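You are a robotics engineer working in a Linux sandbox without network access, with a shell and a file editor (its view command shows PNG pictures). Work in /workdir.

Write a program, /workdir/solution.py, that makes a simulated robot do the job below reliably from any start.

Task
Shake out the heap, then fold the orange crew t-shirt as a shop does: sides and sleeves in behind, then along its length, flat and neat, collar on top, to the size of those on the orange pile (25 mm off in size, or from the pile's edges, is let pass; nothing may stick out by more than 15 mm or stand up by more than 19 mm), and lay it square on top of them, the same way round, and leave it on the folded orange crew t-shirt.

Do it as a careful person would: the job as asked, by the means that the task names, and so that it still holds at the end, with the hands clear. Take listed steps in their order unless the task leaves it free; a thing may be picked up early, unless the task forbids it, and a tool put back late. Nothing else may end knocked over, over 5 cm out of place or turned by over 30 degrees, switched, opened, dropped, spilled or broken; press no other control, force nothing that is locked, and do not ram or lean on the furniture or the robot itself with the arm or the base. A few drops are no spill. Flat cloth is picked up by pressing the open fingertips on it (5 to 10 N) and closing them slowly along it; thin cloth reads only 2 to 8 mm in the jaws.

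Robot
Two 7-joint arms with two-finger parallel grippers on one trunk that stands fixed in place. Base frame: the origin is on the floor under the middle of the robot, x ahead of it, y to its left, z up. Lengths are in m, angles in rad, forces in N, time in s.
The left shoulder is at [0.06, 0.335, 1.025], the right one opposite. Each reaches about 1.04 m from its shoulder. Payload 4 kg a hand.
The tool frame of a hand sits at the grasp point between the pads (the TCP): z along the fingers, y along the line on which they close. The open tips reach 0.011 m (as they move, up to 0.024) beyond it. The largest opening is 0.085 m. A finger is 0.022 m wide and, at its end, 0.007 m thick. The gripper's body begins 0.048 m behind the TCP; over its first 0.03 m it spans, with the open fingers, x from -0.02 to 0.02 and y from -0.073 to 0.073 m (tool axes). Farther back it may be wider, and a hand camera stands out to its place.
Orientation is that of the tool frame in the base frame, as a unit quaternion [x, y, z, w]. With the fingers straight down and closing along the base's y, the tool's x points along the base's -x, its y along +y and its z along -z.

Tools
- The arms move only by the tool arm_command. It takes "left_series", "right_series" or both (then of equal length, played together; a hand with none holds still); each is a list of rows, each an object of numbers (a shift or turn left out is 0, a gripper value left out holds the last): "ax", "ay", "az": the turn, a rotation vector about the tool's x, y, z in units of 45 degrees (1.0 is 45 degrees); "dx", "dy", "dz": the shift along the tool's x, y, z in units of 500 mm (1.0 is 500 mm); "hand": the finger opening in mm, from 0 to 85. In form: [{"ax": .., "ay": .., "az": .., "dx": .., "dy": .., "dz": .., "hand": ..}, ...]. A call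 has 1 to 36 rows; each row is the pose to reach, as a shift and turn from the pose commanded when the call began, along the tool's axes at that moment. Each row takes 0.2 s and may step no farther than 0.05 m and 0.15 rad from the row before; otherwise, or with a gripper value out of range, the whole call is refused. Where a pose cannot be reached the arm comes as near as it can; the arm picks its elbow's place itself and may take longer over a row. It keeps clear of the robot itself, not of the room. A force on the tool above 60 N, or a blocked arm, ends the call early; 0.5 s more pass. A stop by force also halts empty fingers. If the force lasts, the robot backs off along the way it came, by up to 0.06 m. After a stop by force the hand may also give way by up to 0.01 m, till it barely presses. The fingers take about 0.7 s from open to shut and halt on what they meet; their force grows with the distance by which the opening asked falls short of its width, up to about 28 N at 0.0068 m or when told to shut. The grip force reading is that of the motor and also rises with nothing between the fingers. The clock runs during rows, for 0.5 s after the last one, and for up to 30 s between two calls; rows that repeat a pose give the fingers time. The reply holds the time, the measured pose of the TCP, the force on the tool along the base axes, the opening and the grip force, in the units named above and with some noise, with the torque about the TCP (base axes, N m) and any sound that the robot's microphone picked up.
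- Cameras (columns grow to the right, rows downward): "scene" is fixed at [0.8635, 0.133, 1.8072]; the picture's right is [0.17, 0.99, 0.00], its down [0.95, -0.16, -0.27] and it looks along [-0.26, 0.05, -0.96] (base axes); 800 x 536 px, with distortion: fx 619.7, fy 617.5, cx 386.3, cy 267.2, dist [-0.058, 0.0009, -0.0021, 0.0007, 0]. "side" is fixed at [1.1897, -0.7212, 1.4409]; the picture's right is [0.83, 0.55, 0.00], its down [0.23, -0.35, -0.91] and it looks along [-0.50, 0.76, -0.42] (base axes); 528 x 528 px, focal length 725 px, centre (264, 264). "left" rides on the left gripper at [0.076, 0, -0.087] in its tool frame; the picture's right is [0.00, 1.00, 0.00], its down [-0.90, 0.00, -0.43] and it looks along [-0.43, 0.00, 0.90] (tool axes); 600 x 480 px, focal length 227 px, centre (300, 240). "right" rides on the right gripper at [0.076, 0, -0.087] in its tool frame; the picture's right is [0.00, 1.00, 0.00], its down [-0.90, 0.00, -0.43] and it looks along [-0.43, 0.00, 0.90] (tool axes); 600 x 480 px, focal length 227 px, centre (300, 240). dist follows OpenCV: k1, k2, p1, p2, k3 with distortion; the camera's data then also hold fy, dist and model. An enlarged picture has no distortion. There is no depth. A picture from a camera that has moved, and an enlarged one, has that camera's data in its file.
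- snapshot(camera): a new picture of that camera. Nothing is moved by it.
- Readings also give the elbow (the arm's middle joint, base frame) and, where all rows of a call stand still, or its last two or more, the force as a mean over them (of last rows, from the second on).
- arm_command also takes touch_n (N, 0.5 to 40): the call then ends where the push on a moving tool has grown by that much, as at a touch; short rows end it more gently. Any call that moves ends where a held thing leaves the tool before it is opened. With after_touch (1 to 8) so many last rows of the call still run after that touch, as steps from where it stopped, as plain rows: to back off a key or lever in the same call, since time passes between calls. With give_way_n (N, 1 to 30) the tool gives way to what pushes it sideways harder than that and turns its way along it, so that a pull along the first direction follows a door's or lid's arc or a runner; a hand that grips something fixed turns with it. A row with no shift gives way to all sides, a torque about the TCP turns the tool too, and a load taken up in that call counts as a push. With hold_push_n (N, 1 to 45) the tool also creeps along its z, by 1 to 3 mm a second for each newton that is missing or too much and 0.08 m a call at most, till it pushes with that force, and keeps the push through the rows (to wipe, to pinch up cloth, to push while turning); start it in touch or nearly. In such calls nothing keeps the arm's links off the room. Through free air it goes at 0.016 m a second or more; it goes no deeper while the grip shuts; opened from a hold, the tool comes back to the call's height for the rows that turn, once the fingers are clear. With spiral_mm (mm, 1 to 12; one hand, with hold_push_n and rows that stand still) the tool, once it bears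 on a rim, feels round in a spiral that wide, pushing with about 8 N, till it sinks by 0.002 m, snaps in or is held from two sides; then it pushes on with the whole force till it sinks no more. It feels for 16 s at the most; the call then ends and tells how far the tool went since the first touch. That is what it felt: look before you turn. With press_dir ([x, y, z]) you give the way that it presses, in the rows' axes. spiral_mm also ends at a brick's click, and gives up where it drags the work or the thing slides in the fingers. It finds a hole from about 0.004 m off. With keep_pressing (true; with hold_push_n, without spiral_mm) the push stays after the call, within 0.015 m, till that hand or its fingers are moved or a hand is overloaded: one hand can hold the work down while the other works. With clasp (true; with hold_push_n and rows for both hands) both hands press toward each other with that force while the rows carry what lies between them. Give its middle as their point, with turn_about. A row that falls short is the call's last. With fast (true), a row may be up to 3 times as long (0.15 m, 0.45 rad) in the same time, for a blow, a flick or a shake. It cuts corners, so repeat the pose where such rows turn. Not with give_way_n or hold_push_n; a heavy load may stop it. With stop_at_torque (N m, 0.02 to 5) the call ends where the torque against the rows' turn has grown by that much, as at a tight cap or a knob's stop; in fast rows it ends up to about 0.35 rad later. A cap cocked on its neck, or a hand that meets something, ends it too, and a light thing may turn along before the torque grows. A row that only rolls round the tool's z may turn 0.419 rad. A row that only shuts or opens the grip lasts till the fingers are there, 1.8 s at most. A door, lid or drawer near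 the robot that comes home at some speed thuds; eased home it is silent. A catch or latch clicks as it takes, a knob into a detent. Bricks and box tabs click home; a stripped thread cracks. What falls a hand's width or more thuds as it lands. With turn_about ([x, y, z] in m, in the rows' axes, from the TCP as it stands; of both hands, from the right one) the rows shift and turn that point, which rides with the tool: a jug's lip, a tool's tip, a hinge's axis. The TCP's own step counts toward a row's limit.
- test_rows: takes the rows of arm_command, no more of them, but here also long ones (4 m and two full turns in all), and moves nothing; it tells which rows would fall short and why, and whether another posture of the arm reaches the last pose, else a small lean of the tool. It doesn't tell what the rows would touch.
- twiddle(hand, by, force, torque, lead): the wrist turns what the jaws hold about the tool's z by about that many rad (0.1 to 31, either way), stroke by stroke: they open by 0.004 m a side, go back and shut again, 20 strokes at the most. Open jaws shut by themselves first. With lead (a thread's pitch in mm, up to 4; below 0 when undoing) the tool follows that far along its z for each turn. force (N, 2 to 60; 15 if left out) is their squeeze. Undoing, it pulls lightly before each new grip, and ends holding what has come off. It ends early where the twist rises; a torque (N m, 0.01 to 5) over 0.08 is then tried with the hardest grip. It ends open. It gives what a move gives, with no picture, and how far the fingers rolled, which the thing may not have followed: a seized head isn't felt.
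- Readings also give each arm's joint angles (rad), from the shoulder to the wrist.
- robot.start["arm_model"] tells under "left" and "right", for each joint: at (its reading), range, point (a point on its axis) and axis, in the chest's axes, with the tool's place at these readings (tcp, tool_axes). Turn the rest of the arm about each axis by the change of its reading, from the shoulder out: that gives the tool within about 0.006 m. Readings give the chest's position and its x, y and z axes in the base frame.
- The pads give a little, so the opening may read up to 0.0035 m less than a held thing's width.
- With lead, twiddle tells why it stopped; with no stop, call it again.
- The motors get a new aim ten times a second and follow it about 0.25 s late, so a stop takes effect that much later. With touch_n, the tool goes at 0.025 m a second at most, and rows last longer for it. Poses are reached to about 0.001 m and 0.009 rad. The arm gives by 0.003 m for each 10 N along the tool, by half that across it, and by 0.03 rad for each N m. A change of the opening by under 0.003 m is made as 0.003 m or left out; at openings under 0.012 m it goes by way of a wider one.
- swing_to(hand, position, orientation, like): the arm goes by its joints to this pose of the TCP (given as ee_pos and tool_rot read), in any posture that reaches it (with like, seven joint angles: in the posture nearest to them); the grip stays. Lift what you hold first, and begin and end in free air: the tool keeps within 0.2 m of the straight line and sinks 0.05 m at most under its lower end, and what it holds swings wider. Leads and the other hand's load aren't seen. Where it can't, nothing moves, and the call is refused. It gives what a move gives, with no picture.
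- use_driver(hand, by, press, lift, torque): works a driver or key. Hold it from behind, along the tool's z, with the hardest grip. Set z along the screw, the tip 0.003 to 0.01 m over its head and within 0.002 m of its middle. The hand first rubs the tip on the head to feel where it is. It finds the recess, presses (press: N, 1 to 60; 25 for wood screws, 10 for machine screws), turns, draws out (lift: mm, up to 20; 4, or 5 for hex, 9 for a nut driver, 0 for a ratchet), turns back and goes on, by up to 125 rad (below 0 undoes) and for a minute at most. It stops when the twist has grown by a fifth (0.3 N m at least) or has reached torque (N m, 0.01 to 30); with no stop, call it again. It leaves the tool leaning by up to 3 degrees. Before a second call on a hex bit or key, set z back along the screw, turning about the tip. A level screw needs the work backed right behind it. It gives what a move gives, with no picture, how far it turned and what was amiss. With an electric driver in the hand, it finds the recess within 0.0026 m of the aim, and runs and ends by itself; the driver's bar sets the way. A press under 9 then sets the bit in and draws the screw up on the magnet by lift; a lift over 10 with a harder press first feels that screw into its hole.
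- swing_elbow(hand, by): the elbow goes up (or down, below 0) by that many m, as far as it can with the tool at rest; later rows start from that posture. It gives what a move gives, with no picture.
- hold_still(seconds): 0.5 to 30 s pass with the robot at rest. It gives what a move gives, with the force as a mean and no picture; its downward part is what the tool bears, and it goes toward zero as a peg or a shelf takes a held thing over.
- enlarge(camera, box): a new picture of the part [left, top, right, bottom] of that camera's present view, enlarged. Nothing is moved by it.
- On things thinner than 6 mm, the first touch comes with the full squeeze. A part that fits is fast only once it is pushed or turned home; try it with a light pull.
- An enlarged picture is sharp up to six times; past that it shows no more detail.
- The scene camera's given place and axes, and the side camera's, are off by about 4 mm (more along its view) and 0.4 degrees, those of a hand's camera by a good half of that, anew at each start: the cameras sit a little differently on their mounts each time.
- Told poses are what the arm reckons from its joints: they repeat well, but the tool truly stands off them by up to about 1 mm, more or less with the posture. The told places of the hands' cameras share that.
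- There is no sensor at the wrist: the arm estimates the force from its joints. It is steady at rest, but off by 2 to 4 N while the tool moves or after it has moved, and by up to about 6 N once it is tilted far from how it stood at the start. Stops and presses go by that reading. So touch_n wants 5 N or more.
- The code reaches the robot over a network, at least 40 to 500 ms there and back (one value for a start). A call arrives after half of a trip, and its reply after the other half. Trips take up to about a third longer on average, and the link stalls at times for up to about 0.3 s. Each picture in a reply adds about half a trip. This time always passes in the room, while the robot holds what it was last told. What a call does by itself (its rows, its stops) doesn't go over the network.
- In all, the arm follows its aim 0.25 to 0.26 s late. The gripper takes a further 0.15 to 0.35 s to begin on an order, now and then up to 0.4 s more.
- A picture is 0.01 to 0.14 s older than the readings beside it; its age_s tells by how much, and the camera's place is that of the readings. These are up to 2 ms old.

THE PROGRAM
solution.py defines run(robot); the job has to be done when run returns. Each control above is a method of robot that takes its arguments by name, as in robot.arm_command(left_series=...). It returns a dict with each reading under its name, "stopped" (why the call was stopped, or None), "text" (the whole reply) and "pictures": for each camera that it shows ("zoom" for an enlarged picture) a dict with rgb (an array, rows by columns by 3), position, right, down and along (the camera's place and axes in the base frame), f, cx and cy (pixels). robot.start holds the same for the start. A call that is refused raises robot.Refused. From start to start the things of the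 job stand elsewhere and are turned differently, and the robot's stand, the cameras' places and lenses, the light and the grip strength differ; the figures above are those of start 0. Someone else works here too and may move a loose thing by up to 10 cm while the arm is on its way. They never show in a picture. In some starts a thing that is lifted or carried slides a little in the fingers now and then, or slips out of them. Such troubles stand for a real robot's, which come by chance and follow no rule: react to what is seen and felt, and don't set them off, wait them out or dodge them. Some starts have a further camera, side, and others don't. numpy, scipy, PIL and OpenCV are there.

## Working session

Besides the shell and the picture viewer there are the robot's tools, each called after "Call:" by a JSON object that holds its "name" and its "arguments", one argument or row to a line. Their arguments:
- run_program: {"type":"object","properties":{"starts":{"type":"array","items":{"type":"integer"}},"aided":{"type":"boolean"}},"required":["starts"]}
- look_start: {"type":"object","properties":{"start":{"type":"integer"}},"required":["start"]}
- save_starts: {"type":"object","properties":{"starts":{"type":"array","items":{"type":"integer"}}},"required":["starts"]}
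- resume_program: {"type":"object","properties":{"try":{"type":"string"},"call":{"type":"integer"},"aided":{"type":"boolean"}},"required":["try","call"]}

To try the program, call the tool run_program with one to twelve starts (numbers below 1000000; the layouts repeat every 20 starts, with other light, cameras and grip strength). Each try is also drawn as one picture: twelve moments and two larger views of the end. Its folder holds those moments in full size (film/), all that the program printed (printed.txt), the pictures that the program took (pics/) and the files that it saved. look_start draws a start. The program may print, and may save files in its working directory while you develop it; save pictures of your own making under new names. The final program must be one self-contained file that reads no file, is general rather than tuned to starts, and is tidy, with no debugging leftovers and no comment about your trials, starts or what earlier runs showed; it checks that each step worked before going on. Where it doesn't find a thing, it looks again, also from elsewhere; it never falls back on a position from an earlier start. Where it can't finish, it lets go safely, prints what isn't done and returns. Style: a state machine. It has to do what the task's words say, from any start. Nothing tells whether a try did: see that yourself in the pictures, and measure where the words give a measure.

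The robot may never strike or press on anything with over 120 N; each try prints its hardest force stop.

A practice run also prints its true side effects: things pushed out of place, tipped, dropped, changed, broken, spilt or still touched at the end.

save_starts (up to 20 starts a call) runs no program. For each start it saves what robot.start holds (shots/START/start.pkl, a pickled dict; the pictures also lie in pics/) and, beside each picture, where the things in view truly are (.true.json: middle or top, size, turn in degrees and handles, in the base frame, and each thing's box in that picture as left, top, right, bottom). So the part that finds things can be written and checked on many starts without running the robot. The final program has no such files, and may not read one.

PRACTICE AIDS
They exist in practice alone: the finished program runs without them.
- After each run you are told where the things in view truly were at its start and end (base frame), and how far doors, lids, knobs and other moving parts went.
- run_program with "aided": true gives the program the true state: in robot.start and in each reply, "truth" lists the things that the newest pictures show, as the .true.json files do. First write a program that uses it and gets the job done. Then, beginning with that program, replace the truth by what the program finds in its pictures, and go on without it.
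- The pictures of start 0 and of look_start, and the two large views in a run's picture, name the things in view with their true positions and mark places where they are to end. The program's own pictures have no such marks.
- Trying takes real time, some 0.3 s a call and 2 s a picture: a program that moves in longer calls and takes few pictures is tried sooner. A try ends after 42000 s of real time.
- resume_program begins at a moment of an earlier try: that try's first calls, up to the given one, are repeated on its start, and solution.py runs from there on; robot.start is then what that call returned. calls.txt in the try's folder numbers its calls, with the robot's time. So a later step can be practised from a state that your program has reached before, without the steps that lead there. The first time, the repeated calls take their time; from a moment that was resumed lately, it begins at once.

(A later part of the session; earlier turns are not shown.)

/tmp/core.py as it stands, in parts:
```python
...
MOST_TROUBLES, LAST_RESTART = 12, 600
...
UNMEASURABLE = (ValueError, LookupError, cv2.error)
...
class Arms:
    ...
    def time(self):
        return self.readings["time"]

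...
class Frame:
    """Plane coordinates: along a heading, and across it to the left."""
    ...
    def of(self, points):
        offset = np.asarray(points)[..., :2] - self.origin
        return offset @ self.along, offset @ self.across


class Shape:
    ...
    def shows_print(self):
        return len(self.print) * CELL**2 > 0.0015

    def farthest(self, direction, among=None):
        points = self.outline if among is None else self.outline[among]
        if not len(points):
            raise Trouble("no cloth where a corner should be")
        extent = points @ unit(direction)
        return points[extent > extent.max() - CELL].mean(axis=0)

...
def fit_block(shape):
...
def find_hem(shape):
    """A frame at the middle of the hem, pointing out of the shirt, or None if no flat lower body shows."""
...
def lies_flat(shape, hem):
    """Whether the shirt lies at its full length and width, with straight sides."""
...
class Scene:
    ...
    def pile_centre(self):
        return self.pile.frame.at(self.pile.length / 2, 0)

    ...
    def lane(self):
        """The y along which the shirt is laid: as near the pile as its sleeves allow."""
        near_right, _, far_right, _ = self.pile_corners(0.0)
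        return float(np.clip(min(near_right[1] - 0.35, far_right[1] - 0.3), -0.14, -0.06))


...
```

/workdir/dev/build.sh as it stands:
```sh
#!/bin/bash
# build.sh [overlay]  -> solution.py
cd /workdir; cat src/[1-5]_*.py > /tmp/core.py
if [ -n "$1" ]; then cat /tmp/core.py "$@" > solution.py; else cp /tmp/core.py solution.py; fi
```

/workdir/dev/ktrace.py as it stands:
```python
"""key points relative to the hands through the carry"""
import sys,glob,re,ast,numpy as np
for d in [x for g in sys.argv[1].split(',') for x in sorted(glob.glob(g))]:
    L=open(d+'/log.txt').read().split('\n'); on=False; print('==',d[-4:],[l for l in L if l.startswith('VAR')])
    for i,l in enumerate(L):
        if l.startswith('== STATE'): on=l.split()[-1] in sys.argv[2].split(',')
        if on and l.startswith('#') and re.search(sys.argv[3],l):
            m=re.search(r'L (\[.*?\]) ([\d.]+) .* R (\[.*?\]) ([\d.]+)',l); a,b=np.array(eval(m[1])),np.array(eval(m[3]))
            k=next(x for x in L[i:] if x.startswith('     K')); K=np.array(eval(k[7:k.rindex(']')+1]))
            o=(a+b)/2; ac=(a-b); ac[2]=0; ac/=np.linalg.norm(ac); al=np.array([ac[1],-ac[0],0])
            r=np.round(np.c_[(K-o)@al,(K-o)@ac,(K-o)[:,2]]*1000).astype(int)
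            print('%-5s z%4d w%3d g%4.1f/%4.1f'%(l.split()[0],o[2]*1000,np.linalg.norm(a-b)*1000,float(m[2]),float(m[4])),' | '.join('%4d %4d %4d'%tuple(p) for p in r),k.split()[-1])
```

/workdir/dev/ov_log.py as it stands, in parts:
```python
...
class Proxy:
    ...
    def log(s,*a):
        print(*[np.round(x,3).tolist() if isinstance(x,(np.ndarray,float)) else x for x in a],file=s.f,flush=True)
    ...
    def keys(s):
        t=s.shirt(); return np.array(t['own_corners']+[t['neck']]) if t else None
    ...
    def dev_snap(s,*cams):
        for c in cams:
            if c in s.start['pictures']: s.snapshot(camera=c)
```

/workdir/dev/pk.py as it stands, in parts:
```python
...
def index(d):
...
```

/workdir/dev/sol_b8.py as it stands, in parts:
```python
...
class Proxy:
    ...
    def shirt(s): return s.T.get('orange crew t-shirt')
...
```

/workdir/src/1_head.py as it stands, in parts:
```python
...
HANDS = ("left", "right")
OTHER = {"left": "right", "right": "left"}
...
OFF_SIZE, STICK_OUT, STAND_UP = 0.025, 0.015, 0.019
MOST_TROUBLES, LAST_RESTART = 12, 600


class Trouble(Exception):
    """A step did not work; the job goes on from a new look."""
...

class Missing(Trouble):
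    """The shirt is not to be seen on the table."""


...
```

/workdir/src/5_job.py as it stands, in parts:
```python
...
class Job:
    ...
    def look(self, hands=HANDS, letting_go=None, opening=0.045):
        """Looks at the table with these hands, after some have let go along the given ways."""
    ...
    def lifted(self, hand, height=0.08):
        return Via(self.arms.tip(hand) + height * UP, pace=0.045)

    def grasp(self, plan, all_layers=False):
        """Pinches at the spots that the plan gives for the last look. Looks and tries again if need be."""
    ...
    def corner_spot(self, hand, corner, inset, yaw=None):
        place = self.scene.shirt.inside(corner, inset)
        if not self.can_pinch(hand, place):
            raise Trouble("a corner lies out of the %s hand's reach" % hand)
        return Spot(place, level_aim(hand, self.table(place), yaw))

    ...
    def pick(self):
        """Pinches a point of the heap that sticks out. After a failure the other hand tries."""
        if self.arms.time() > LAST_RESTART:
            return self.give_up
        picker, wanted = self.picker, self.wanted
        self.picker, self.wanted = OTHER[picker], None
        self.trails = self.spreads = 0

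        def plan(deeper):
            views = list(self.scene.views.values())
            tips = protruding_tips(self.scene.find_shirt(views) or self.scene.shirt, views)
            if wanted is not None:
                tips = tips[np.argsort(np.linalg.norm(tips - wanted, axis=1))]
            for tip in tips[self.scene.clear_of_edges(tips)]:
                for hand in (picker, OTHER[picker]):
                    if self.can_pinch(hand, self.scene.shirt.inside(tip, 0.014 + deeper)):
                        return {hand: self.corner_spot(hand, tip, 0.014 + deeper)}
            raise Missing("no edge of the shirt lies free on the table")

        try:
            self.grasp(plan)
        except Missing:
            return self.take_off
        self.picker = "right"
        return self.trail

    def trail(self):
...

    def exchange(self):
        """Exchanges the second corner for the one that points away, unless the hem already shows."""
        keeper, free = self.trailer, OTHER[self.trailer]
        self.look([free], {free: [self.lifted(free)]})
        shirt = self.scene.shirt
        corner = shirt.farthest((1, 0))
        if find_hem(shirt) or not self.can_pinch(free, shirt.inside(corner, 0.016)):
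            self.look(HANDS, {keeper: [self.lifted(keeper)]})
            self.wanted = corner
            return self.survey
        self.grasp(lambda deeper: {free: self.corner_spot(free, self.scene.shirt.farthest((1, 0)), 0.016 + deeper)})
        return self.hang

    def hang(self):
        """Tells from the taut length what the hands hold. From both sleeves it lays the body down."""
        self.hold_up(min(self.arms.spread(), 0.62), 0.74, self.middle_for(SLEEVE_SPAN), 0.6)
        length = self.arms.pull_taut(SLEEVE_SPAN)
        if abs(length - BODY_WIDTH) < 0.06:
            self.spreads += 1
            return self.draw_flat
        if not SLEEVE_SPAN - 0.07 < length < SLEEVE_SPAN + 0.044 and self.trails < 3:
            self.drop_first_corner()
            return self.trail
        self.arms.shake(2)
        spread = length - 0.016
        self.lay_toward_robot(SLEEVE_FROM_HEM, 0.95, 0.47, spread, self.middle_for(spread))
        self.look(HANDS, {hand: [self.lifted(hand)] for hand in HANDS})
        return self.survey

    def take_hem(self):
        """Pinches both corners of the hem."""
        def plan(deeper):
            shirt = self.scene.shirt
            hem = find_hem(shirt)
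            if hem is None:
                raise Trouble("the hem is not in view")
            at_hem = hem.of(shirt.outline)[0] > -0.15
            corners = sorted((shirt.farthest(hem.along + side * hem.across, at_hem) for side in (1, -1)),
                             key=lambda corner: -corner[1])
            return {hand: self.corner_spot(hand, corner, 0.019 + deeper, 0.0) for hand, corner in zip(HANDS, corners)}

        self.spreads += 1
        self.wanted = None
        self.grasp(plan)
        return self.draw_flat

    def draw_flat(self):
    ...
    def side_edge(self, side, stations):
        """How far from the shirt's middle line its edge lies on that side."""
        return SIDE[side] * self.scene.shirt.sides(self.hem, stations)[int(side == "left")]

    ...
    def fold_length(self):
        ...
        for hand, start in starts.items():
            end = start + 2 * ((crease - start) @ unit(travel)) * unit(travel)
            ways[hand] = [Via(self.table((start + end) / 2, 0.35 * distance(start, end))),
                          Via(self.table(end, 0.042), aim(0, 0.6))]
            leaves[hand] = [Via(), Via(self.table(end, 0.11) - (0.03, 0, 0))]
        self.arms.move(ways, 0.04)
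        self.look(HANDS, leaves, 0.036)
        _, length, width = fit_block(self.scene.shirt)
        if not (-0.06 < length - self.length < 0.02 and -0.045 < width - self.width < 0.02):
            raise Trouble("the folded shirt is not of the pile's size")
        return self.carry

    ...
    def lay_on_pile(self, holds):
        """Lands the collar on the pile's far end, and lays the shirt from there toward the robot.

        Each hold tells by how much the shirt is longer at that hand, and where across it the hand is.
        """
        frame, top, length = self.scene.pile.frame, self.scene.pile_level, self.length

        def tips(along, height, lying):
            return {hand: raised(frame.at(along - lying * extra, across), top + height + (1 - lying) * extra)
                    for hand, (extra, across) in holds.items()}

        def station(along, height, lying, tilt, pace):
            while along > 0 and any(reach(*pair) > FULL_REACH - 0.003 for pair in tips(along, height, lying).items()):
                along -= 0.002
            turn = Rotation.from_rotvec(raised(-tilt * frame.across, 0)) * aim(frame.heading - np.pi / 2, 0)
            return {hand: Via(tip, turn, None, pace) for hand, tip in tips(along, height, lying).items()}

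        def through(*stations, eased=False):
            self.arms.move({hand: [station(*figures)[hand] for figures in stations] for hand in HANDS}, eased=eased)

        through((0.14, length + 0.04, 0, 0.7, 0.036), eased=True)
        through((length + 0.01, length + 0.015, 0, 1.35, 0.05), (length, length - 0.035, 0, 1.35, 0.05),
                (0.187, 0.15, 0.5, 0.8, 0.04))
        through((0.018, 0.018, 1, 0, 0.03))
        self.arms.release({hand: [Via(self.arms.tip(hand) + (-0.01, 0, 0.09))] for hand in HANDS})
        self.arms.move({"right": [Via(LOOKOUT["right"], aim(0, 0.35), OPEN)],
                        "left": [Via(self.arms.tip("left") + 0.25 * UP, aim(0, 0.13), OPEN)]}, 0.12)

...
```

```bash
cd /workdir && python3 - <<'EOF'
def sub(path, pairs):
    s=open(path).read()
    for a,b in pairs:
        assert s.count(a)==1,(s.count(a),a)
        s=s.replace(a,b)
    open(path,'w').write(s)
sub('src/1_head.py',[
("MOST_TROUBLES, LAST_RESTART = 12, 600\n","MOST_TROUBLES, LAST_TAKE_OFF, LAST_PICK = 12, 520, 720\n"),
('''class Missing(Trouble):''','''class OutOfReach(Trouble):
    """A hand cannot pinch where it should."""


class Missing(Trouble):'''),
])
s=open('src/5_job.py').read()
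a=s.index("    def exchange(self):"); b=s.index("    def hang(self):")
s=s[:a]+'''    def exchange(self):
        """Exchanges the second corner for the one that points away."""
        keeper, free = self.trailer, OTHER[self.trailer]
        self.look([free], {free: [self.lifted(free)]})
        try:
            self.grasp(lambda deeper: {free: self.corner_spot(free, self.scene.shirt.farthest((1, 0)), 0.016 + deeper)})
        except OutOfReach:
            self.wanted = self.scene.shirt.farthest((1, 0))
            self.look(HANDS, {keeper: [self.lifted(keeper)]})
            return self.pick
        return self.hang

'''+s[b:]
open('src/5_job.py','w').write(s)
sub('src/5_job.py',[
('''raise Trouble("a corner lies out of the %s hand's reach" % hand)''','''raise OutOfReach("a corner lies out of the %s hand's reach" % hand)'''),
('''        self.wanted = None
        self.grasp(plan)
        return self.draw_flat
''','''        try:
            self.grasp(plan)
        except OutOfReach:
            return self.pick
        return self.draw_flat
'''),
("SLEEVE_SPAN - 0.07 < length","SLEEVE_SPAN - 0.058 < length"),
("-0.06 < length - self.length < 0.02","-0.09 < length - self.length < 0.025"),
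('''        if self.arms.time() > LAST_RESTART:
            return self.give_up
        picker''','''        if self.arms.time() > LAST_PICK:
            return self.give_up
        picker'''),
("LAST_RESTART","LAST_TAKE_OFF"),
('''        through((length + 0.01, length + 0.015, 0, 1.35, 0.05), (length, length - 0.035, 0, 1.35, 0.05),
                (0.187, 0.15, 0.5, 0.8, 0.04))
        through((0.018, 0.018, 1, 0, 0.03))''','''        through((length + 0.015, length + 0.015, 0, 1.35, 0.05), (length + 0.005, length - 0.035, 0, 1.35, 0.05),
                (0.193, 0.15, 0.5, 0.8, 0.04))
        through((0.024, 0.018, 1, 0, 0.03))'''),
])
EOF
python3 dev/ktrace.py 'runs/013_start4000,runs/013_start4134,runs/013_start4157,runs/013_start4064' carry 'carry' | cut -c1-150
```

```text
== 4000 ["VAR 0 (0.015, '')"]
#93   z1226 w648 g85.2/85.2   18 -180 -450 |   13 -295 -442 |  -54 -324 -472 |  -82 -229 -475 | -120 -260 -527 0.793
#95   z 847 w208 g50.4/50.4 -134   52  -71 | -165  -60  -63 | -237  -73  -93 | -242   26  -96 | -286    5 -148 0.793
#98   z 745 w216 g50.4/50.8 -132   45   30 | -161  -67   39 | -233  -81    9 | -240   18    6 | -284   -4  -45 0.793
#99   z 748 w215 g 7.6/ 8.8 -119   42   24 | -146  -66   33 | -221  -82    9 | -230   20    3 | -288   -3  -39 0.796
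#100  z 763 w217 g 7.2/ 8.4 -117   41    9 | -145  -67   17 | -219  -83   -8 | -228   19  -13 | -286   -4  -55 0.794
#101  z1192 w209 g 7.2/ 8.4  -33   62 -292 |  -39  -85 -284 |  -26  -75 -241 |  -21   31 -250 |   -5   11 -333 1.218
#103  z1194 w208 g 6.8/ 8.0   -8   73 -299 |  -19  -66 -286 |   -6  -63 -239 |    6   37 -256 |   19    0 -330 1.215
#105  z 932 w210 g 6.4/ 7.6  116   77 -139 |   97  -64 -135 |   69  -68 -125 |   80   43 -141 |  173    3 -142 0.95
#107  z 804 w209 g 6.8/ 7.6  262   78  -11 |  253  -64   -1 |  224  -68    4 |  233   43  -11 |  321    9  -14 0.831
#108  z 889 w209 g44.4/45.2  273   76  -97 |  263  -66  -86 |  236  -70  -81 |  244   40  -96 |  332    8  -99 0.825
#109  z1214 w707 g85.2/85.2  271  397 -423 |  302  258 -412 |  277  246 -407 |  253  354 -422 |  347  348 -425 0.825
== 4134 ["VAR 14 (0.021, '')"]
#93   z1230 w639 g85.2/85.2  -23 -128 -449 |  -43 -245 -451 |  -56 -242 -468 |  -79 -171 -472 | -123 -220 -522 0.804
#95   z 850 w214 g50.4/50.4 -187   59  -70 | -230  -51  -72 | -243  -46  -89 | -250   29  -93 | -303  -11 -143 0.804
#98   z 745 w212 g50.8/50.8 -185   58   36 | -229  -52   34 | -242  -47   17 | -249   28   13 | -302  -12  -37 0.804
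#99   z 748 w209 g 7.2/ 7.6 -176   60   32 | -222  -62   28 | -236  -48   14 | -244   30    9 | -304   -9  -37 0.806
#100  z 762 w211 g 7.2/ 7.2 -174   62   18 | -222  -60   14 | -235  -46    0 | -243   31   -4 | -303   -7  -51 0.806
#101  z1201 w209 g 7.2/ 7.2  -25   87 -263 |  -22  -77 -258 |  -21  -41 -267 |  -21   40 -264 |    5   18 -357 1.228
#103  z1203 w210 g 6.8/ 7.2   -9   96 -266 |  -14  -70 -256 |   -7  -38 -260 |   -9   44 -266 |   18    2 -350 1.225
#105  z 939 w209 g 6.8/ 6.8  128   94 -147 |  101  -75 -149 |  122  -46 -149 |  127   51 -150 |  208   -6 -197 0.959
#107  z 809 w209 g 6.4/ 6.8  239   96  -13 |  230  -81  -16 |  251  -48  -17 |  256   49  -20 |  353    7  -22 0.839
#108  z 897 w209 g45.6/44.8  247   98 -101 |  240  -79 -104 |  261  -46 -106 |  266   51 -108 |  361    9 -111 0.826
#109  z1218 w776 g85.2/84.8  247  355 -423 |  226  180 -426 |  249  210 -428 |  262  307 -430 |  354  257 -433 0.826
== 4157 ["VAR 17 (0.021, '')"]
#93   z1225 w631 g85.1/85.1    7 -144 -448 |  -35 -237 -448 |  -70 -235 -472 |  -62 -181 -475 | -127 -221 -507 0.795
#95   z 849 w208 g49.9/49.9 -168   54  -72 | -221  -34  -72 | -256  -27  -96 | -240   26  -99 | -310   -5 -131 0.795
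#98   z 744 w211 g50.4/50.4 -158   50   33 | -212  -38   33 | -247  -31    9 | -232   23    6 | -302   -9  -26 0.796
#99   z 748 w210 g 8.0/ 8.0 -146   49   27 | -213  -44   29 | -240  -31    4 | -224   24    4 | -299   -6  -25 0.798
#100  z 763 w211 g 8.0/ 7.2 -145   50   12 | -212  -44   13 | -238  -31  -12 | -223   25  -12 | -298   -6  -41 0.797
#101  z 763 w211 g 8.0/ 7.2 -145   50   12 | -212  -44   13 | -238  -31  -12 | -223   25  -12 | -298   -6  -41 0.797
#102  z1192 w208 g 7.7/ 7.2  -23   65 -281 |  -29  -88 -254 |    3  -37 -258 |   -7   36 -245 |    4   -2 -330 1.225
#104  z1194 w207 g 7.7/ 7.2   -3   83 -288 |   -5  -85 -256 |   10  -45 -253 |   12   52 -252 |   26  -12 -327 1.219
#106  z 932 w207 g 7.2/ 6.7  128   84 -142 |  126  -97 -140 |  130  -46 -143 |  149   56 -142 |  207  -12 -189 0.955
#108  z 803 w208 g 8.0/ 7.2  240   88  -11 |  239 -102   -7 |  250  -35  -15 |  249   59   -7 |  327   -2  -14 0.836
#109  z 887 w207 g45.6/45.1  251   87  -93 |  250 -102  -90 |  261  -35  -98 |  260   59  -91 |  338   -1  -97 0.827
#110  z1213 w722 g85.1/85.1  251  351 -420 |  262  163 -416 |  269  230 -424 |  262  324 -418 |  344  269 -424 0.827
== 4064 ["VAR 4 (0.015, '')"]
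#96   z1226 w668 g84.6/85.0   -3 -148 -444 |   10 -285 -429 |  -68 -258 -468 |  -70 -176 -469 | -124 -234 -524 0.799
#98   z 850 w204 g49.9/50.3 -151   60  -67 | -173  -75  -52 | -242  -29  -91 | -224   50  -92 | -290    7 -147 0.799
#101  z 744 w202 g50.3/50.7 -145   53   38 | -165  -82   54 | -235  -38   15 | -219   42   14 | -284   -3  -41 0.799
#102  z 747 w199 g 7.0/ 9.0 -130   52   32 | -148  -81   49 | -226  -40   12 | -211   43   11 | -288   -1  -36 0.797
#103  z 762 w201 g 6.6/ 8.2 -129   53   17 | -147  -80   34 | -224  -39   -3 | -209   44   -4 | -285   -1  -51 0.797
#104  z 762 w201 g 6.6/ 8.2 -129   53   17 | -147  -80   34 | -224  -39   -3 | -209   44   -4 | -285   -1  -51 0.797
#105  z1195 w202 g 6.2/ 8.2  -29   81 -294 |  -16  -83 -267 |  -10  -48 -245 |  -22   51 -243 |    8   -5 -336 1.227
#107  z1198 w200 g 6.2/ 7.4    0   96 -299 |   12  -74 -265 |    7  -41 -237 |   -1   69 -247 |   24  -10 -330 1.219
#109  z 934 w205 g 5.9/ 7.4  119  101 -142 |   81  -77 -143 |   82  -55 -142 |   73   83 -139 |  175   -4 -146 0.953
#111  z 803 w202 g 6.2/ 8.2  267  106  -11 |  247  -79   -8 |  232  -54   -6 |  225   89   -2 |  325   -2  -14 0.834
#112  z 890 w202 g45.2/44.9  277  104  -98 |  256  -81  -95 |  241  -56  -93 |  236   87  -89 |  335   -5 -101 0.832
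#113  z1214 w758 g85.0/84.6  273  408 -422 |  275  222 -419 |  258  245 -417 |  235  386 -413 |  344  307 -425 0.832
```

```bash
cd /workdir && cat > dev/land.py <<'EOF'
import sys,glob,re,numpy as np
SH={'l':np.array([.06,.335,1.025]),'r':np.array([.06,-.335,1.025])}
for d in [x for g in sys.argv[1].split(',') for x in sorted(glob.glob(g))]:
    L=open(d+'/log.txt').read().split('\n'); i=next((i for i,l in enumerate(L) if l.startswith('== landing')),None)
    if i is None: continue
    m=re.search(r'pile (\[.*?\]) (\S+) (\S+) (\S+) top (\S+) want (\S+)',L[i]); c=np.array(eval(m[1])); a=np.radians(float(m[2])); pl=float(m[3]); top=float(m[5]); ln=float(m[6])
    U=np.array([np.cos(a),np.sin(a)]); V=np.array([-U[1],U[0]]); o=c-U*pl/2
    def lim(al,h):
        while any(np.linalg.norm(np.r_[o+al*U+s*0.105*V,top+h]-SH[k])>1.057 for k,s in(('l',1),('r',-1))): al-=0.002
        return al
    out=[]
    for j in range(i,len(L)):
        if L[j].startswith('#') and re.search('through|release',L[j]):
            k=next((x for x in L[j:j+6] if x.startswith('     K')),None)
            if k: K=np.array(eval(k[7:k.rindex(']')+1])); out.append('%4d/%4d'%((K[4,:2]-o)@U*1000,(K[4,2]-top)*1000))
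        if 'STATE inspect' in L[j]: break
    t=next((l for l in L[i:] if 'TOP size' in l),'')
    print(d[-4:],'pl %d'%(pl*1000),'st2 %d st3 %d'%(lim(ln+.01,ln+.015)*1000,lim(ln,ln-.035)*1000),'neck',*out,t[11:80])
EOF
python3 dev/land.py 'runs/012_*,runs/013_*'
```

```text
3001 pl 361 st2 384 st3 374 neck  188/  76  384/ -41  361/   7  361/   7  [0.375, 0.31] lo [-0.183, -0.143] hi [0.192, 0.167] h [0.03, 0.034, 
3023 pl 358 st2 356 st3 364 neck  187/  66  392/ -44  373/   0  372/   0  [0.389, 0.293] lo [-0.191, -0.144] hi [0.198, 0.149] h [0.027, 0.031
3045 pl 362 st2 339 st3 348 neck  203/  84  381/ -34  350/   7  350/   7  [0.375, 0.293] lo [-0.19, -0.147] hi [0.185, 0.146] h [0.031, 0.037,
3060 pl 355 st2 282 st3 288 neck  174/  76  355/   7  353/   7  353/   7  [0.367, 0.317] lo [-0.181, -0.149] hi [0.186, 0.168] h [0.024, 0.028
3075 pl 361 st2 385 st3 375 neck  140/  91  386/ -38  346/  10  337/  10  [0.39, 0.312] lo [-0.206, -0.146] hi [0.183, 0.166] h [0.03, 0.034, 
3086 pl 362 st2 361 st3 367 neck  160/  58  377/ -39  375/  -7  375/  -7  [0.381, 0.311] lo [-0.18, -0.149] hi [0.201, 0.162] h [0.03, 0.036, 
3202 pl 358 st2 333 st3 341 neck  159/  81  382/ -36  340/   7  340/   7  [0.37, 0.305] lo [-0.193, -0.155] hi [0.177, 0.15] h [0.025, 0.031, 
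4000 pl 362 st2 290 st3 298 neck  160/  83  360/   9  341/   9  341/   9  [0.369, 0.295] lo [-0.194, -0.145] hi [0.175, 0.15] h [0.036, 0.039,
4026 pl 359 st2 360 st3 368 neck  169/  91  389/ -39  346/   7  345/   7  [0.374, 0.301] lo [-0.196, -0.156] hi [0.178, 0.146] h [0.027, 0.028
4064 pl 358 st2 307 st3 315 neck  164/  85  363/   6  343/   7  343/   7  [0.373, 0.306] lo [-0.194, -0.152] hi [0.179, 0.154] h [0.031, 0.036
4088 pl 357 st2 324 st3 330 neck  166/  93  364/   7  331/   7  331/   7  [0.362, 0.303] lo [-0.19, -0.156] hi [0.173, 0.147] h [0.028, 0.031,
4111 pl 356 st2 334 st3 340 neck  172/  68  389/ -44  361/   4  361/   4  [0.377, 0.291] lo [-0.191, -0.145] hi [0.186, 0.146] h [0.025, 0.031
4134 pl 353 st2 383 st3 373 neck  158/  63  393/ -47  371/  -2  370/  -3  [0.39, 0.296] lo [-0.186, -0.141] hi [0.204, 0.155] h [0.018, 0.021,
4157 pl 359 st2 381 st3 373 neck  164/  87  393/ -37  346/  10  345/  10  [0.384, 0.296] lo [-0.203, -0.154] hi [0.182, 0.143] h [0.028, 0.033
```

```bash
cd /workdir && python3 - <<'EOF'
def sub(path, pairs):
    s=open(path).read()
    for a,b in pairs:
        assert s.count(a)==1,(s.count(a),a)
        s=s.replace(a,b)
    open(path,'w').write(s)
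sub('src/5_job.py',[
("through((length + 0.015, length + 0.015, 0, 1.35, 0.05), (length + 0.005, length - 0.035, 0, 1.35, 0.05),","through((length - 0.07, length + 0.015, 0, 1.35, 0.05), (length - 0.062, length - 0.035, 0, 1.35, 0.05),"),
])
s=open('dev/ov11.py').read()
# logging only
open('dev/ov12.py','w').write('''

# ======================= dev overlay: logging only =======================
Proxy.WALL=25000
class DevJob(Job):
    def note(s,tag):
        sc=s.scene; R=s.robot
        R.log('==',tag,'level',sc.level,'edge',float(sc.near_edge),'lane',sc.lane(),'pile',sc.pile_centre(),round(np.degrees(sc.pile.frame.heading),1),float(sc.pile.length),float(sc.pile.width),'top',float(sc.pile_level),'want',float(s.length),float(s.width))
    def begin(s):
        r=super().begin(); s.note('measured'); return r
    def grasp(s,plan,**k):
        def logged(deeper):
            spots=plan(deeper); K=s.robot.keys()
            for h,sp in spots.items():
                s.robot.log('   spot',h,sp.place,'deeper',deeper,'open',float(sp.opening),'goal',sp.goal if isinstance(sp.goal,(np.ndarray,float)) else '',*([] if K is None else ['key dist',np.linalg.norm(K[:,:2]-sp.place,axis=1)]))
            return spots
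        return super().grasp(logged,**k)
    def survey(s):
        sh=s.scene.shirt; hem=find_hem(sh) if s.shaken else None
        s.robot.log('   survey area',float(sh.area),'print',sh.shows_print(),'hem',hem and (hem.origin.round(3).tolist(),round(float(hem.heading),3),bool(lies_flat(sh,hem)),round(float(-hem.of(sh.outline)[0].min()),3)))
        return super().survey()
    def fold_side(s,side,second):
        super().fold_side(side,second)
        s.robot.log('   after side',side,*[(s.side_edge(h,np.linspace(-0.56,-0.03,8))*1000).round().astype(int).tolist() for h in HANDS])
    def fold_length(s):
        try: return super().fold_length()
        finally:
            b=fit_block(s.scene.shirt); s.robot.log('   packet',b.frame.origin,round(np.degrees(b.frame.heading),1),float(b.length),float(b.width))
    def lay_on_pile(s,holds):
        s.note('landing'); s.robot.log('   holds',*[np.array(v) for v in holds.values()]); super().lay_on_pile(holds)
    def view_pile_top(s):
        r=shape,_,h=super().view_pile_top(); fr=Frame(s.scene.pile_centre(),s.scene.pile.frame.heading); a=np.array(fr.of(shape.outline))
        s.robot.log('   TOP size',np.ptp(a,axis=1),'lo',a.min(1),'hi',a.max(1),'h',np.percentile(h,[50,75,99,100])-s.scene.pile_level); return r
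    def inspect(s):
        r=super().inspect(); s.robot.dev_snap('side'); s.robot.log('   FINAL',r and s.undone,s.robot.shirt()); return r
    def run(s):
        state=s.begin
        while state:
            s.state=state.__name__; s.robot.log('== STATE',s.state)
            try: state=state()
            except (Trouble,s.robot.Refused,*UNMEASURABLE) as e:
                s.robot.log('== TROUBLE',s.state,e,'' if isinstance(e,Trouble) else traceback.format_exc()); print(s.state,e); s.robot.dev_snap('scene','side'); s.troubles+=1
                state=s.recover if s.troubles<MOST_TROUBLES else s.give_up
class DevArms(Arms):
    def pull_taut(s,e):
        r=super().pull_taut(e); s.robot.log('   TAUT',s.job.state,r); return r
def run(robot):
    R=Proxy(robot); job=DevJob(R); job.arms=DevArms(R); job.arms.job=job
    try: job.run()
    except Exception as e:
        R.armed=False; R.log(traceback.format_exc()); print('error',repr(e)); R.dev_snap('scene','side','left','right')
''')
EOF
dev/build.sh dev/ov_log.py dev/ov12.py && (python3 dev/mock.py 1 3 5 7 9 10 & python3 dev/mock.py 12 13 16 18 19 2; wait) 2>&1 | cut -c1-200 | paste - -; cp -r src dev/old/src_b14
```

```text
Done: the shirt lies folded on the pile.	12 203 s; shortfalls 0 near 10 swings 4
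Done: the shirt lies folded on the pile.	13 203 s; shortfalls 0 near 9 swings 4
Done: the shirt lies folded on the pile.	16 203 s; shortfalls 0 near 9 swings 4
Done: the shirt lies folded on the pile.	18 204 s; shortfalls 0 near 6 swings 4
Done: the shirt lies folded on the pile.	19 204 s; shortfalls 0 near 11 swings 4
Done: the shirt lies folded on the pile.	2 203 s; shortfalls 0 near 6 swings 4
Done: the shirt lies folded on the pile.	1 203 s; shortfalls 0 near 9 swings 4
Done: the shirt lies folded on the pile.	3 204 s; shortfalls 0 near 11 swings 4
Done: the shirt lies folded on the pile.	5 203 s; shortfalls 0 near 9 swings 4
Done: the shirt lies folded on the pile.	7 203 s; shortfalls 0 near 10 swings 4
Done: the shirt lies folded on the pile.	9 203 s; shortfalls 0 near 8 swings 4
Done: the shirt lies folded on the pile.	10 204 s; shortfalls 0 near 11 swings 4
```

Call:
{"name": "run_program", "arguments": {
  "starts": [5001,5023,5045,5067,5089,5110,5132,5153,5176,5198,5219,5235],
  "aided": false
}}

```text
start 5001: the program ran to its end; ended at 276 s after 116 calls; force stops 0; side effects: none; picture: runs/014_start5001/film.png
truly, at the start (base frame, m): orange pile top [0.661, 0.387, 0.785], turned -90.0 degrees; orange crew t-shirt middle [0.656, -0.005, 0.781], its own corners (two of the hem, then the upper outer ends) [[0.751, 0.007, 0.749], [0.648, -0.027, 0.741], [0.742, 0.102, 0.748], [0.731, -0.07, 0.741]], the middle of its top edge [0.55, 0.029, 0.744], 12% lying open; folded orange crew t-shirt middle [0.661, 0.393, 0.778], turned -89.0 degrees; folded orange crew t-shirt middle [0.667, 0.386, 0.758], turned -91.0 degrees; shirt board middle [0.661, 0.387, 0.744], turned -90.0 degrees
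truly, at the end (base frame, m): orange pile top [0.661, 0.387, 0.785], turned -90.0 degrees; orange crew t-shirt middle [0.633, 0.38, 0.801], its own corners (two of the hem, then the upper outer ends) [[0.763, 0.479, 0.793], [0.753, 0.328, 0.795], [0.74, 0.34, 0.795], [0.73, 0.459, 0.805]], the middle of its top edge [0.818, 0.374, 0.79], 29% lying open; folded orange crew t-shirt middle [0.661, 0.393, 0.778], turned -89.0 degrees; folded orange crew t-shirt middle [0.667, 0.386, 0.758], turned -91.0 degrees
Done: the shirt lies folded on the pile.

start 5023: the program ran to its end; ended at 249 s after 107 calls; force stops 0; side effects: none; picture: runs/014_start5023/film.png
truly, at the start (base frame, m): orange pile top [0.663, 0.452, 0.785], turned -87.0 degrees; orange crew t-shirt middle [0.644, 0.025, 0.781], its own corners (two of the hem, then the upper outer ends) [[0.549, 0.012, 0.749], [0.652, 0.047, 0.741], [0.558, -0.082, 0.748], [0.569, 0.089, 0.741]], the middle of its top edge [0.75, -0.009, 0.744], 12% lying open; folded orange crew t-shirt middle [0.663, 0.458, 0.778], turned -86.0 degrees; folded orange crew t-shirt middle [0.668, 0.454, 0.758], turned -89.0 degrees; shirt board middle [0.663, 0.452, 0.744], turned -87.0 degrees
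truly, at the end (base frame, m): orange pile top [0.663, 0.452, 0.785], turned -87.0 degrees; orange crew t-shirt middle [0.641, 0.444, 0.801], its own corners (two of the hem, then the upper outer ends) [[0.775, 0.518, 0.797], [0.762, 0.376, 0.792], [0.744, 0.366, 0.803], [0.719, 0.542, 0.801]], the middle of its top edge [0.831, 0.449, 0.79], 29% lying open; folded orange crew t-shirt middle [0.662, 0.458, 0.778], turned -86.0 degrees; folded orange crew t-shirt middle [0.667, 0.454, 0.758], turned -89.0 degrees
Done: the shirt lies folded on the pile.

start 5045: the program ran to its end; ended at 235 s after 116 calls; force stops 0; side effects: none; picture: runs/014_start5045/film.png
truly, at the start (base frame, m): orange pile top [0.717, 0.396, 0.785], turned -85.0 degrees; orange crew t-shirt middle [0.644, 0.025, 0.781], its own corners (two of the hem, then the upper outer ends) [[0.549, 0.012, 0.749], [0.652, 0.047, 0.741], [0.558, -0.082, 0.748], [0.569, 0.089, 0.741]], the middle of its top edge [0.75, -0.01, 0.744], 12% lying open; folded orange crew t-shirt middle [0.716, 0.402, 0.778], turned -84.0 degrees
truly, at the end (base frame, m): orange pile top [0.717, 0.396, 0.785], turned -85.0 degrees; orange crew t-shirt middle [0.69, 0.389, 0.802], its own corners (two of the hem, then the upper outer ends) [[0.803, 0.495, 0.796], [0.821, 0.321, 0.792], [0.792, 0.327, 0.795], [0.785, 0.47, 0.797]], the middle of its top edge [0.876, 0.408, 0.79], 29% lying open; folded orange crew t-shirt middle [0.716, 0.402, 0.778], turned -84.0 degrees; folded orange crew t-shirt middle [0.721, 0.4, 0.758], turned -87.0 degrees
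Done: the shirt lies folded on the pile.

start 5067: the program ran to its end; ended at 535 s after 299 calls; force stops 0; side effects: none; picture: runs/014_start5067/film.png
truly, at the start (base frame, m): orange pile top [0.708, 0.422, 0.785], turned -83.0 degrees; orange crew t-shirt middle [0.644, 0.025, 0.781], its own corners (two of the hem, then the upper outer ends) [[0.549, 0.012, 0.749], [0.652, 0.047, 0.741], [0.558, -0.082, 0.748], [0.569, 0.089, 0.741]], the middle of its top edge [0.75, -0.01, 0.744], 12% lying open; folded orange crew t-shirt middle [0.707, 0.428, 0.778], turned -82.0 degrees; folded orange crew t-shirt middle [0.712, 0.429, 0.758], turned -84.0 degrees; shirt board middle [0.708, 0.422, 0.744], turned -83.0 degrees
truly, at the end (base frame, m): orange pile top [0.708, 0.422, 0.785], turned -83.0 degrees; orange crew t-shirt middle [0.687, 0.418, 0.804], its own corners (two of the hem, then the upper outer ends) [[0.785, 0.503, 0.792], [0.796, 0.312, 0.798], [0.769, 0.358, 0.792], [0.782, 0.504, 0.796]], the middle of its top edge [0.884, 0.443, 0.79], 31% lying open
inspect: the shirt has a part that sticks out
take_off no cloth in the left hand
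take_off no cloth in the left hand
take_off no cloth in the left hand
take_off no cloth in the left hand
take_off no cloth in the left hand
take_off no cloth in the left hand
take_off no cloth in the left hand
take_off no cloth in the left hand
take_off no cloth in the left hand
Not done: the shirt has a part that sticks out.

start 5089: the program ran to its end; ended at 225 s after 108 calls; force stops 0; side effects: none; picture: runs/014_start5089/film.png
truly, at the start (base frame, m): orange pile top [0.709, 0.452, 0.785], turned -107.0 degrees; orange crew t-shirt middle [0.644, 0.025, 0.781], its own corners (two of the hem, then the upper outer ends) [[0.549, 0.012, 0.749], [0.652, 0.047, 0.741], [0.558, -0.082, 0.748], [0.569, 0.089, 0.741]], the middle of its top edge [0.75, -0.01, 0.744], 12% lying open; folded orange crew t-shirt middle [0.71, 0.458, 0.778], turned -105.0 degrees; folded orange crew t-shirt middle [0.711, 0.456, 0.758], turned -108.0 degrees; shirt board middle [0.709, 0.452, 0.744], turned -107.0 degrees
truly, at the end (base frame, m): orange pile top [0.708, 0.452, 0.785], turned -107.0 degrees; orange crew t-shirt middle [0.698, 0.458, 0.801], its own corners (two of the hem, then the upper outer ends) [[0.842, 0.485, 0.792], [0.796, 0.353, 0.794], [0.784, 0.37, 0.793], [0.811, 0.52, 0.8]], the middle of its top edge [0.87, 0.407, 0.79], 29% lying open; folded orange crew t-shirt middle [0.71, 0.458, 0.778], turned -105.0 degrees; folded orange crew t-shirt middle [0.711, 0.456, 0.758], turned -108.0 degrees
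Done: the shirt lies folded on the pile.

start 5110: the program ran to its end; ended at 258 s after 107 calls; force stops 0; side effects: none; picture: runs/014_start5110/film.png
truly, at the start (base frame, m): orange pile top [0.639, 0.456, 0.785], turned -90.0 degrees; orange crew t-shirt middle [0.656, -0.005, 0.781], its own corners (two of the hem, then the upper outer ends) [[0.751, 0.007, 0.749], [0.648, -0.027, 0.741], [0.742, 0.102, 0.748], [0.731, -0.07, 0.741]], the middle of its top edge [0.55, 0.029, 0.744], 12% lying open; folded orange crew t-shirt middle [0.638, 0.462, 0.778], turned -89.0 degrees; folded orange crew t-shirt middle [0.645, 0.455, 0.758], turned -91.0 degrees; shirt board middle [0.639, 0.456, 0.744], turned -90.0 degrees
truly, at the end (base frame, m): orange pile top [0.638, 0.456, 0.785], turned -90.0 degrees; orange crew t-shirt middle [0.633, 0.452, 0.803], its own corners (two of the hem, then the upper outer ends) [[0.741, 0.542, 0.79], [0.709, 0.363, 0.796], [0.743, 0.403, 0.79], [0.729, 0.471, 0.792]], the middle of its top edge [0.802, 0.43, 0.79], 31% lying open; folded orange crew t-shirt middle [0.638, 0.462, 0.778], turned -89.0 degrees; folded orange crew t-shirt middle [0.645, 0.455, 0.758], turned -91.0 degrees
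Done: the shirt lies folded on the pile.

start 5132: the program ran to its end; ended at 393 s after 173 calls; force stops 0; side effects: none; picture: runs/014_start5132/film.png
truly, at the start (base frame, m): orange pile top [0.711, 0.407, 0.785], turned -96.0 degrees; orange crew t-shirt middle [0.656, -0.005, 0.781], its own corners (two of the hem, then the upper outer ends) [[0.751, 0.007, 0.749], [0.648, -0.027, 0.741], [0.742, 0.102, 0.748], [0.731, -0.07, 0.741]], the middle of its top edge [0.55, 0.029, 0.744], 12% lying open; folded orange crew t-shirt middle [0.711, 0.413, 0.778], turned -94.0 degrees; folded orange crew t-shirt middle [0.716, 0.399, 0.758], turned -97.0 degrees; shirt board middle [0.711, 0.407, 0.744], turned -96.0 degrees
truly, at the end (base frame, m): orange pile top [0.711, 0.407, 0.785], turned -96.0 degrees; orange crew t-shirt middle [0.694, 0.4, 0.801], its own corners (two of the hem, then the upper outer ends) [[0.829, 0.451, 0.794], [0.807, 0.323, 0.793], [0.792, 0.366, 0.799], [0.784, 0.478, 0.819]], the middle of its top edge [0.87, 0.379, 0.79], 28% lying open; folded orange crew t-shirt middle [0.711, 0.413, 0.778], turned -94.0 degrees; folded orange crew t-shirt middle [0.716, 0.399, 0.758], turned -97.0 degrees
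draw_flat no cloth in the left hand
Done: the shirt lies folded on the pile.

start 5153: the program ran to its end; ended at 247 s after 108 calls; force stops 0; side effects: none; picture: runs/014_start5153/film.png
truly, at the start (base frame, m): orange pile top [0.696, 0.407, 0.785], turned -79.0 degrees; orange crew t-shirt middle [0.644, 0.025, 0.781], its own corners (two of the hem, then the upper outer ends) [[0.549, 0.012, 0.749], [0.652, 0.047, 0.741], [0.558, -0.082, 0.748], [0.569, 0.089, 0.741]], the middle of its top edge [0.75, -0.01, 0.744], 12% lying open; folded orange crew t-shirt middle [0.695, 0.412, 0.778], turned -78.0 degrees; folded orange crew t-shirt middle [0.7, 0.411, 0.758], turned -80.0 degrees; shirt board middle [0.696, 0.407, 0.744], turned -79.0 degrees
truly, at the end (base frame, m): orange pile top [0.696, 0.407, 0.785], turned -79.0 degrees; orange crew t-shirt middle [0.682, 0.398, 0.803], its own corners (two of the hem, then the upper outer ends) [[0.789, 0.503, 0.793], [0.79, 0.355, 0.791], [0.794, 0.352, 0.795], [0.75, 0.512, 0.802]], the middle of its top edge [0.874, 0.437, 0.79], 30% lying open; folded orange crew t-shirt middle [0.695, 0.412, 0.778], turned -78.0 degrees; folded orange crew t-shirt middle [0.7, 0.411, 0.758], turned -80.0 degrees
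Done: the shirt lies folded on the pile.

start 5176: the program ran to its end; ended at 230 s after 107 calls; force stops 0; side effects: none; picture: runs/014_start5176/film.png
truly, at the start (base frame, m): orange pile top [0.707, 0.412, 0.785], turned -78.0 degrees; orange crew t-shirt middle [0.644, 0.025, 0.781], its own corners (two of the hem, then the upper outer ends) [[0.549, 0.012, 0.749], [0.652, 0.047, 0.741], [0.558, -0.082, 0.748], [0.569, 0.089, 0.741]], the middle of its top edge [0.75, -0.01, 0.744], 12% lying open; folded orange crew t-shirt middle [0.706, 0.417, 0.778], turned -76.0 degrees; folded orange crew t-shirt middle [0.71, 0.414, 0.758], turned -79.0 degrees; shirt board middle [0.707, 0.412, 0.744], turned -78.0 degrees
truly, at the end (base frame, m): orange pile top [0.707, 0.412, 0.785], turned -78.0 degrees; orange crew t-shirt middle [0.694, 0.407, 0.802], its own corners (two of the hem, then the upper outer ends) [[0.799, 0.515, 0.793], [0.816, 0.369, 0.793], [0.808, 0.314, 0.803], [0.779, 0.488, 0.792]], the middle of its top edge [0.878, 0.452, 0.79], 30% lying open; folded orange crew t-shirt middle [0.706, 0.417, 0.778], turned -76.0 degrees; folded orange crew t-shirt middle [0.71, 0.414, 0.758], turned -79.0 degrees
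Done: the shirt lies folded on the pile.

start 5198: the program ran to its end; ended at 766 s after 338 calls; force stops 0; side effects: none; picture: runs/014_start5198/film.png
truly, at the start (base frame, m): orange pile top [0.638, 0.4, 0.785], turned -78.0 degrees; orange crew t-shirt middle [0.656, -0.005, 0.781], its own corners (two of the hem, then the upper outer ends) [[0.751, 0.007, 0.749], [0.648, -0.027, 0.741], [0.742, 0.102, 0.748], [0.731, -0.07, 0.741]], the middle of its top edge [0.55, 0.029, 0.744], 12% lying open; folded orange crew t-shirt middle [0.636, 0.406, 0.778], turned -77.0 degrees; folded orange crew t-shirt middle [0.641, 0.404, 0.758], turned -80.0 degrees; shirt board middle [0.638, 0.4, 0.744], turned -78.0 degrees
truly, at the end (base frame, m): orange pile top [0.637, 0.4, 0.785], turned -78.0 degrees; orange crew t-shirt middle [0.67, -0.136, 0.744], its own corners (two of the hem, then the upper outer ends) [[1.02, -0.382, 0.757], [1.002, 0.071, 0.741], [0.485, 0.109, 0.756], [0.442, -0.361, 0.745]], the middle of its top edge [0.378, -0.118, 0.703], 85% lying open
inspect: the shirt has a part that sticks out
fold_sides the right side does not lie folded in
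Not done: the shirt is not folded or laid on the pile.

start 5219: the program ran to its end; ended at 270 s after 107 calls; force stops 0; side effects: none; picture: runs/014_start5219/film.png
truly, at the start (base frame, m): orange pile top [0.642, 0.443, 0.785], turned -89.0 degrees; orange crew t-shirt middle [0.644, 0.025, 0.781], its own corners (two of the hem, then the upper outer ends) [[0.549, 0.012, 0.749], [0.652, 0.047, 0.741], [0.558, -0.082, 0.748], [0.569, 0.089, 0.741]], the middle of its top edge [0.75, -0.01, 0.744], 12% lying open; folded orange crew t-shirt middle [0.642, 0.449, 0.778], turned -88.0 degrees; folded orange crew t-shirt middle [0.647, 0.443, 0.758], turned -90.0 degrees; shirt board middle [0.642, 0.443, 0.744], turned -89.0 degrees
truly, at the end (base frame, m): orange pile top [0.642, 0.443, 0.785], turned -89.0 degrees; orange crew t-shirt middle [0.63, 0.444, 0.801], its own corners (two of the hem, then the upper outer ends) [[0.748, 0.516, 0.808], [0.753, 0.364, 0.793], [0.713, 0.377, 0.805], [0.726, 0.526, 0.807]], the middle of its top edge [0.819, 0.45, 0.79], 30% lying open; folded orange crew t-shirt middle [0.642, 0.449, 0.778], turned -88.0 degrees; folded orange crew t-shirt middle [0.647, 0.443, 0.758], turned -90.0 degrees
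Done: the shirt lies folded on the pile.

start 5235: the program ran to its end; ended at 485 s after 350 calls; force stops 0; side effects: none; picture: runs/014_start5235/film.png
truly, at the start (base frame, m): orange pile top [0.671, 0.441, 0.785], turned -111.0 degrees; orange crew t-shirt middle [0.656, -0.005, 0.781], its own corners (two of the hem, then the upper outer ends) [[0.751, 0.008, 0.749], [0.648, -0.027, 0.741], [0.742, 0.102, 0.748], [0.731, -0.069, 0.741]], the middle of its top edge [0.55, 0.029, 0.744], 12% lying open; folded orange crew t-shirt middle [0.673, 0.446, 0.778], turned -110.0 degrees; folded orange crew t-shirt middle [0.672, 0.447, 0.758], turned -112.0 degrees; shirt board middle [0.671, 0.441, 0.744], turned -111.0 degrees
truly, at the end (base frame, m): orange pile top [0.671, 0.441, 0.785], turned -111.0 degrees; orange crew t-shirt middle [0.654, 0.45, 0.802], its own corners (two of the hem, then the upper outer ends) [[0.843, 0.51, 0.802], [0.74, 0.353, 0.799], [0.715, 0.362, 0.798], [0.76, 0.497, 0.793]], the middle of its top edge [0.821, 0.373, 0.79], 30% lying open; folded orange crew t-shirt middle [0.673, 0.446, 0.778], turned -110.0 degrees; folded orange crew t-shirt middle [0.672, 0.447, 0.758], turned -112.0 degrees; shirt board middle [0.671, 0.441, 0.744], turned -111.0 degrees
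inspect: the shirt has a part that stands up
take_off no cloth in the left hand
take_off no cloth in the left hand
take_off no cloth in the left hand
take_off no cloth in the left hand
take_off no cloth in the left hand
take_off no cloth in the left hand
take_off no cloth in the left hand
take_off no cloth in the left hand
take_off no cloth in the left hand
take_off no cloth in the left hand
take_off no cloth in the left hand
take_off no cloth in the left hand
Not done: the shirt has a part that stands up.
```

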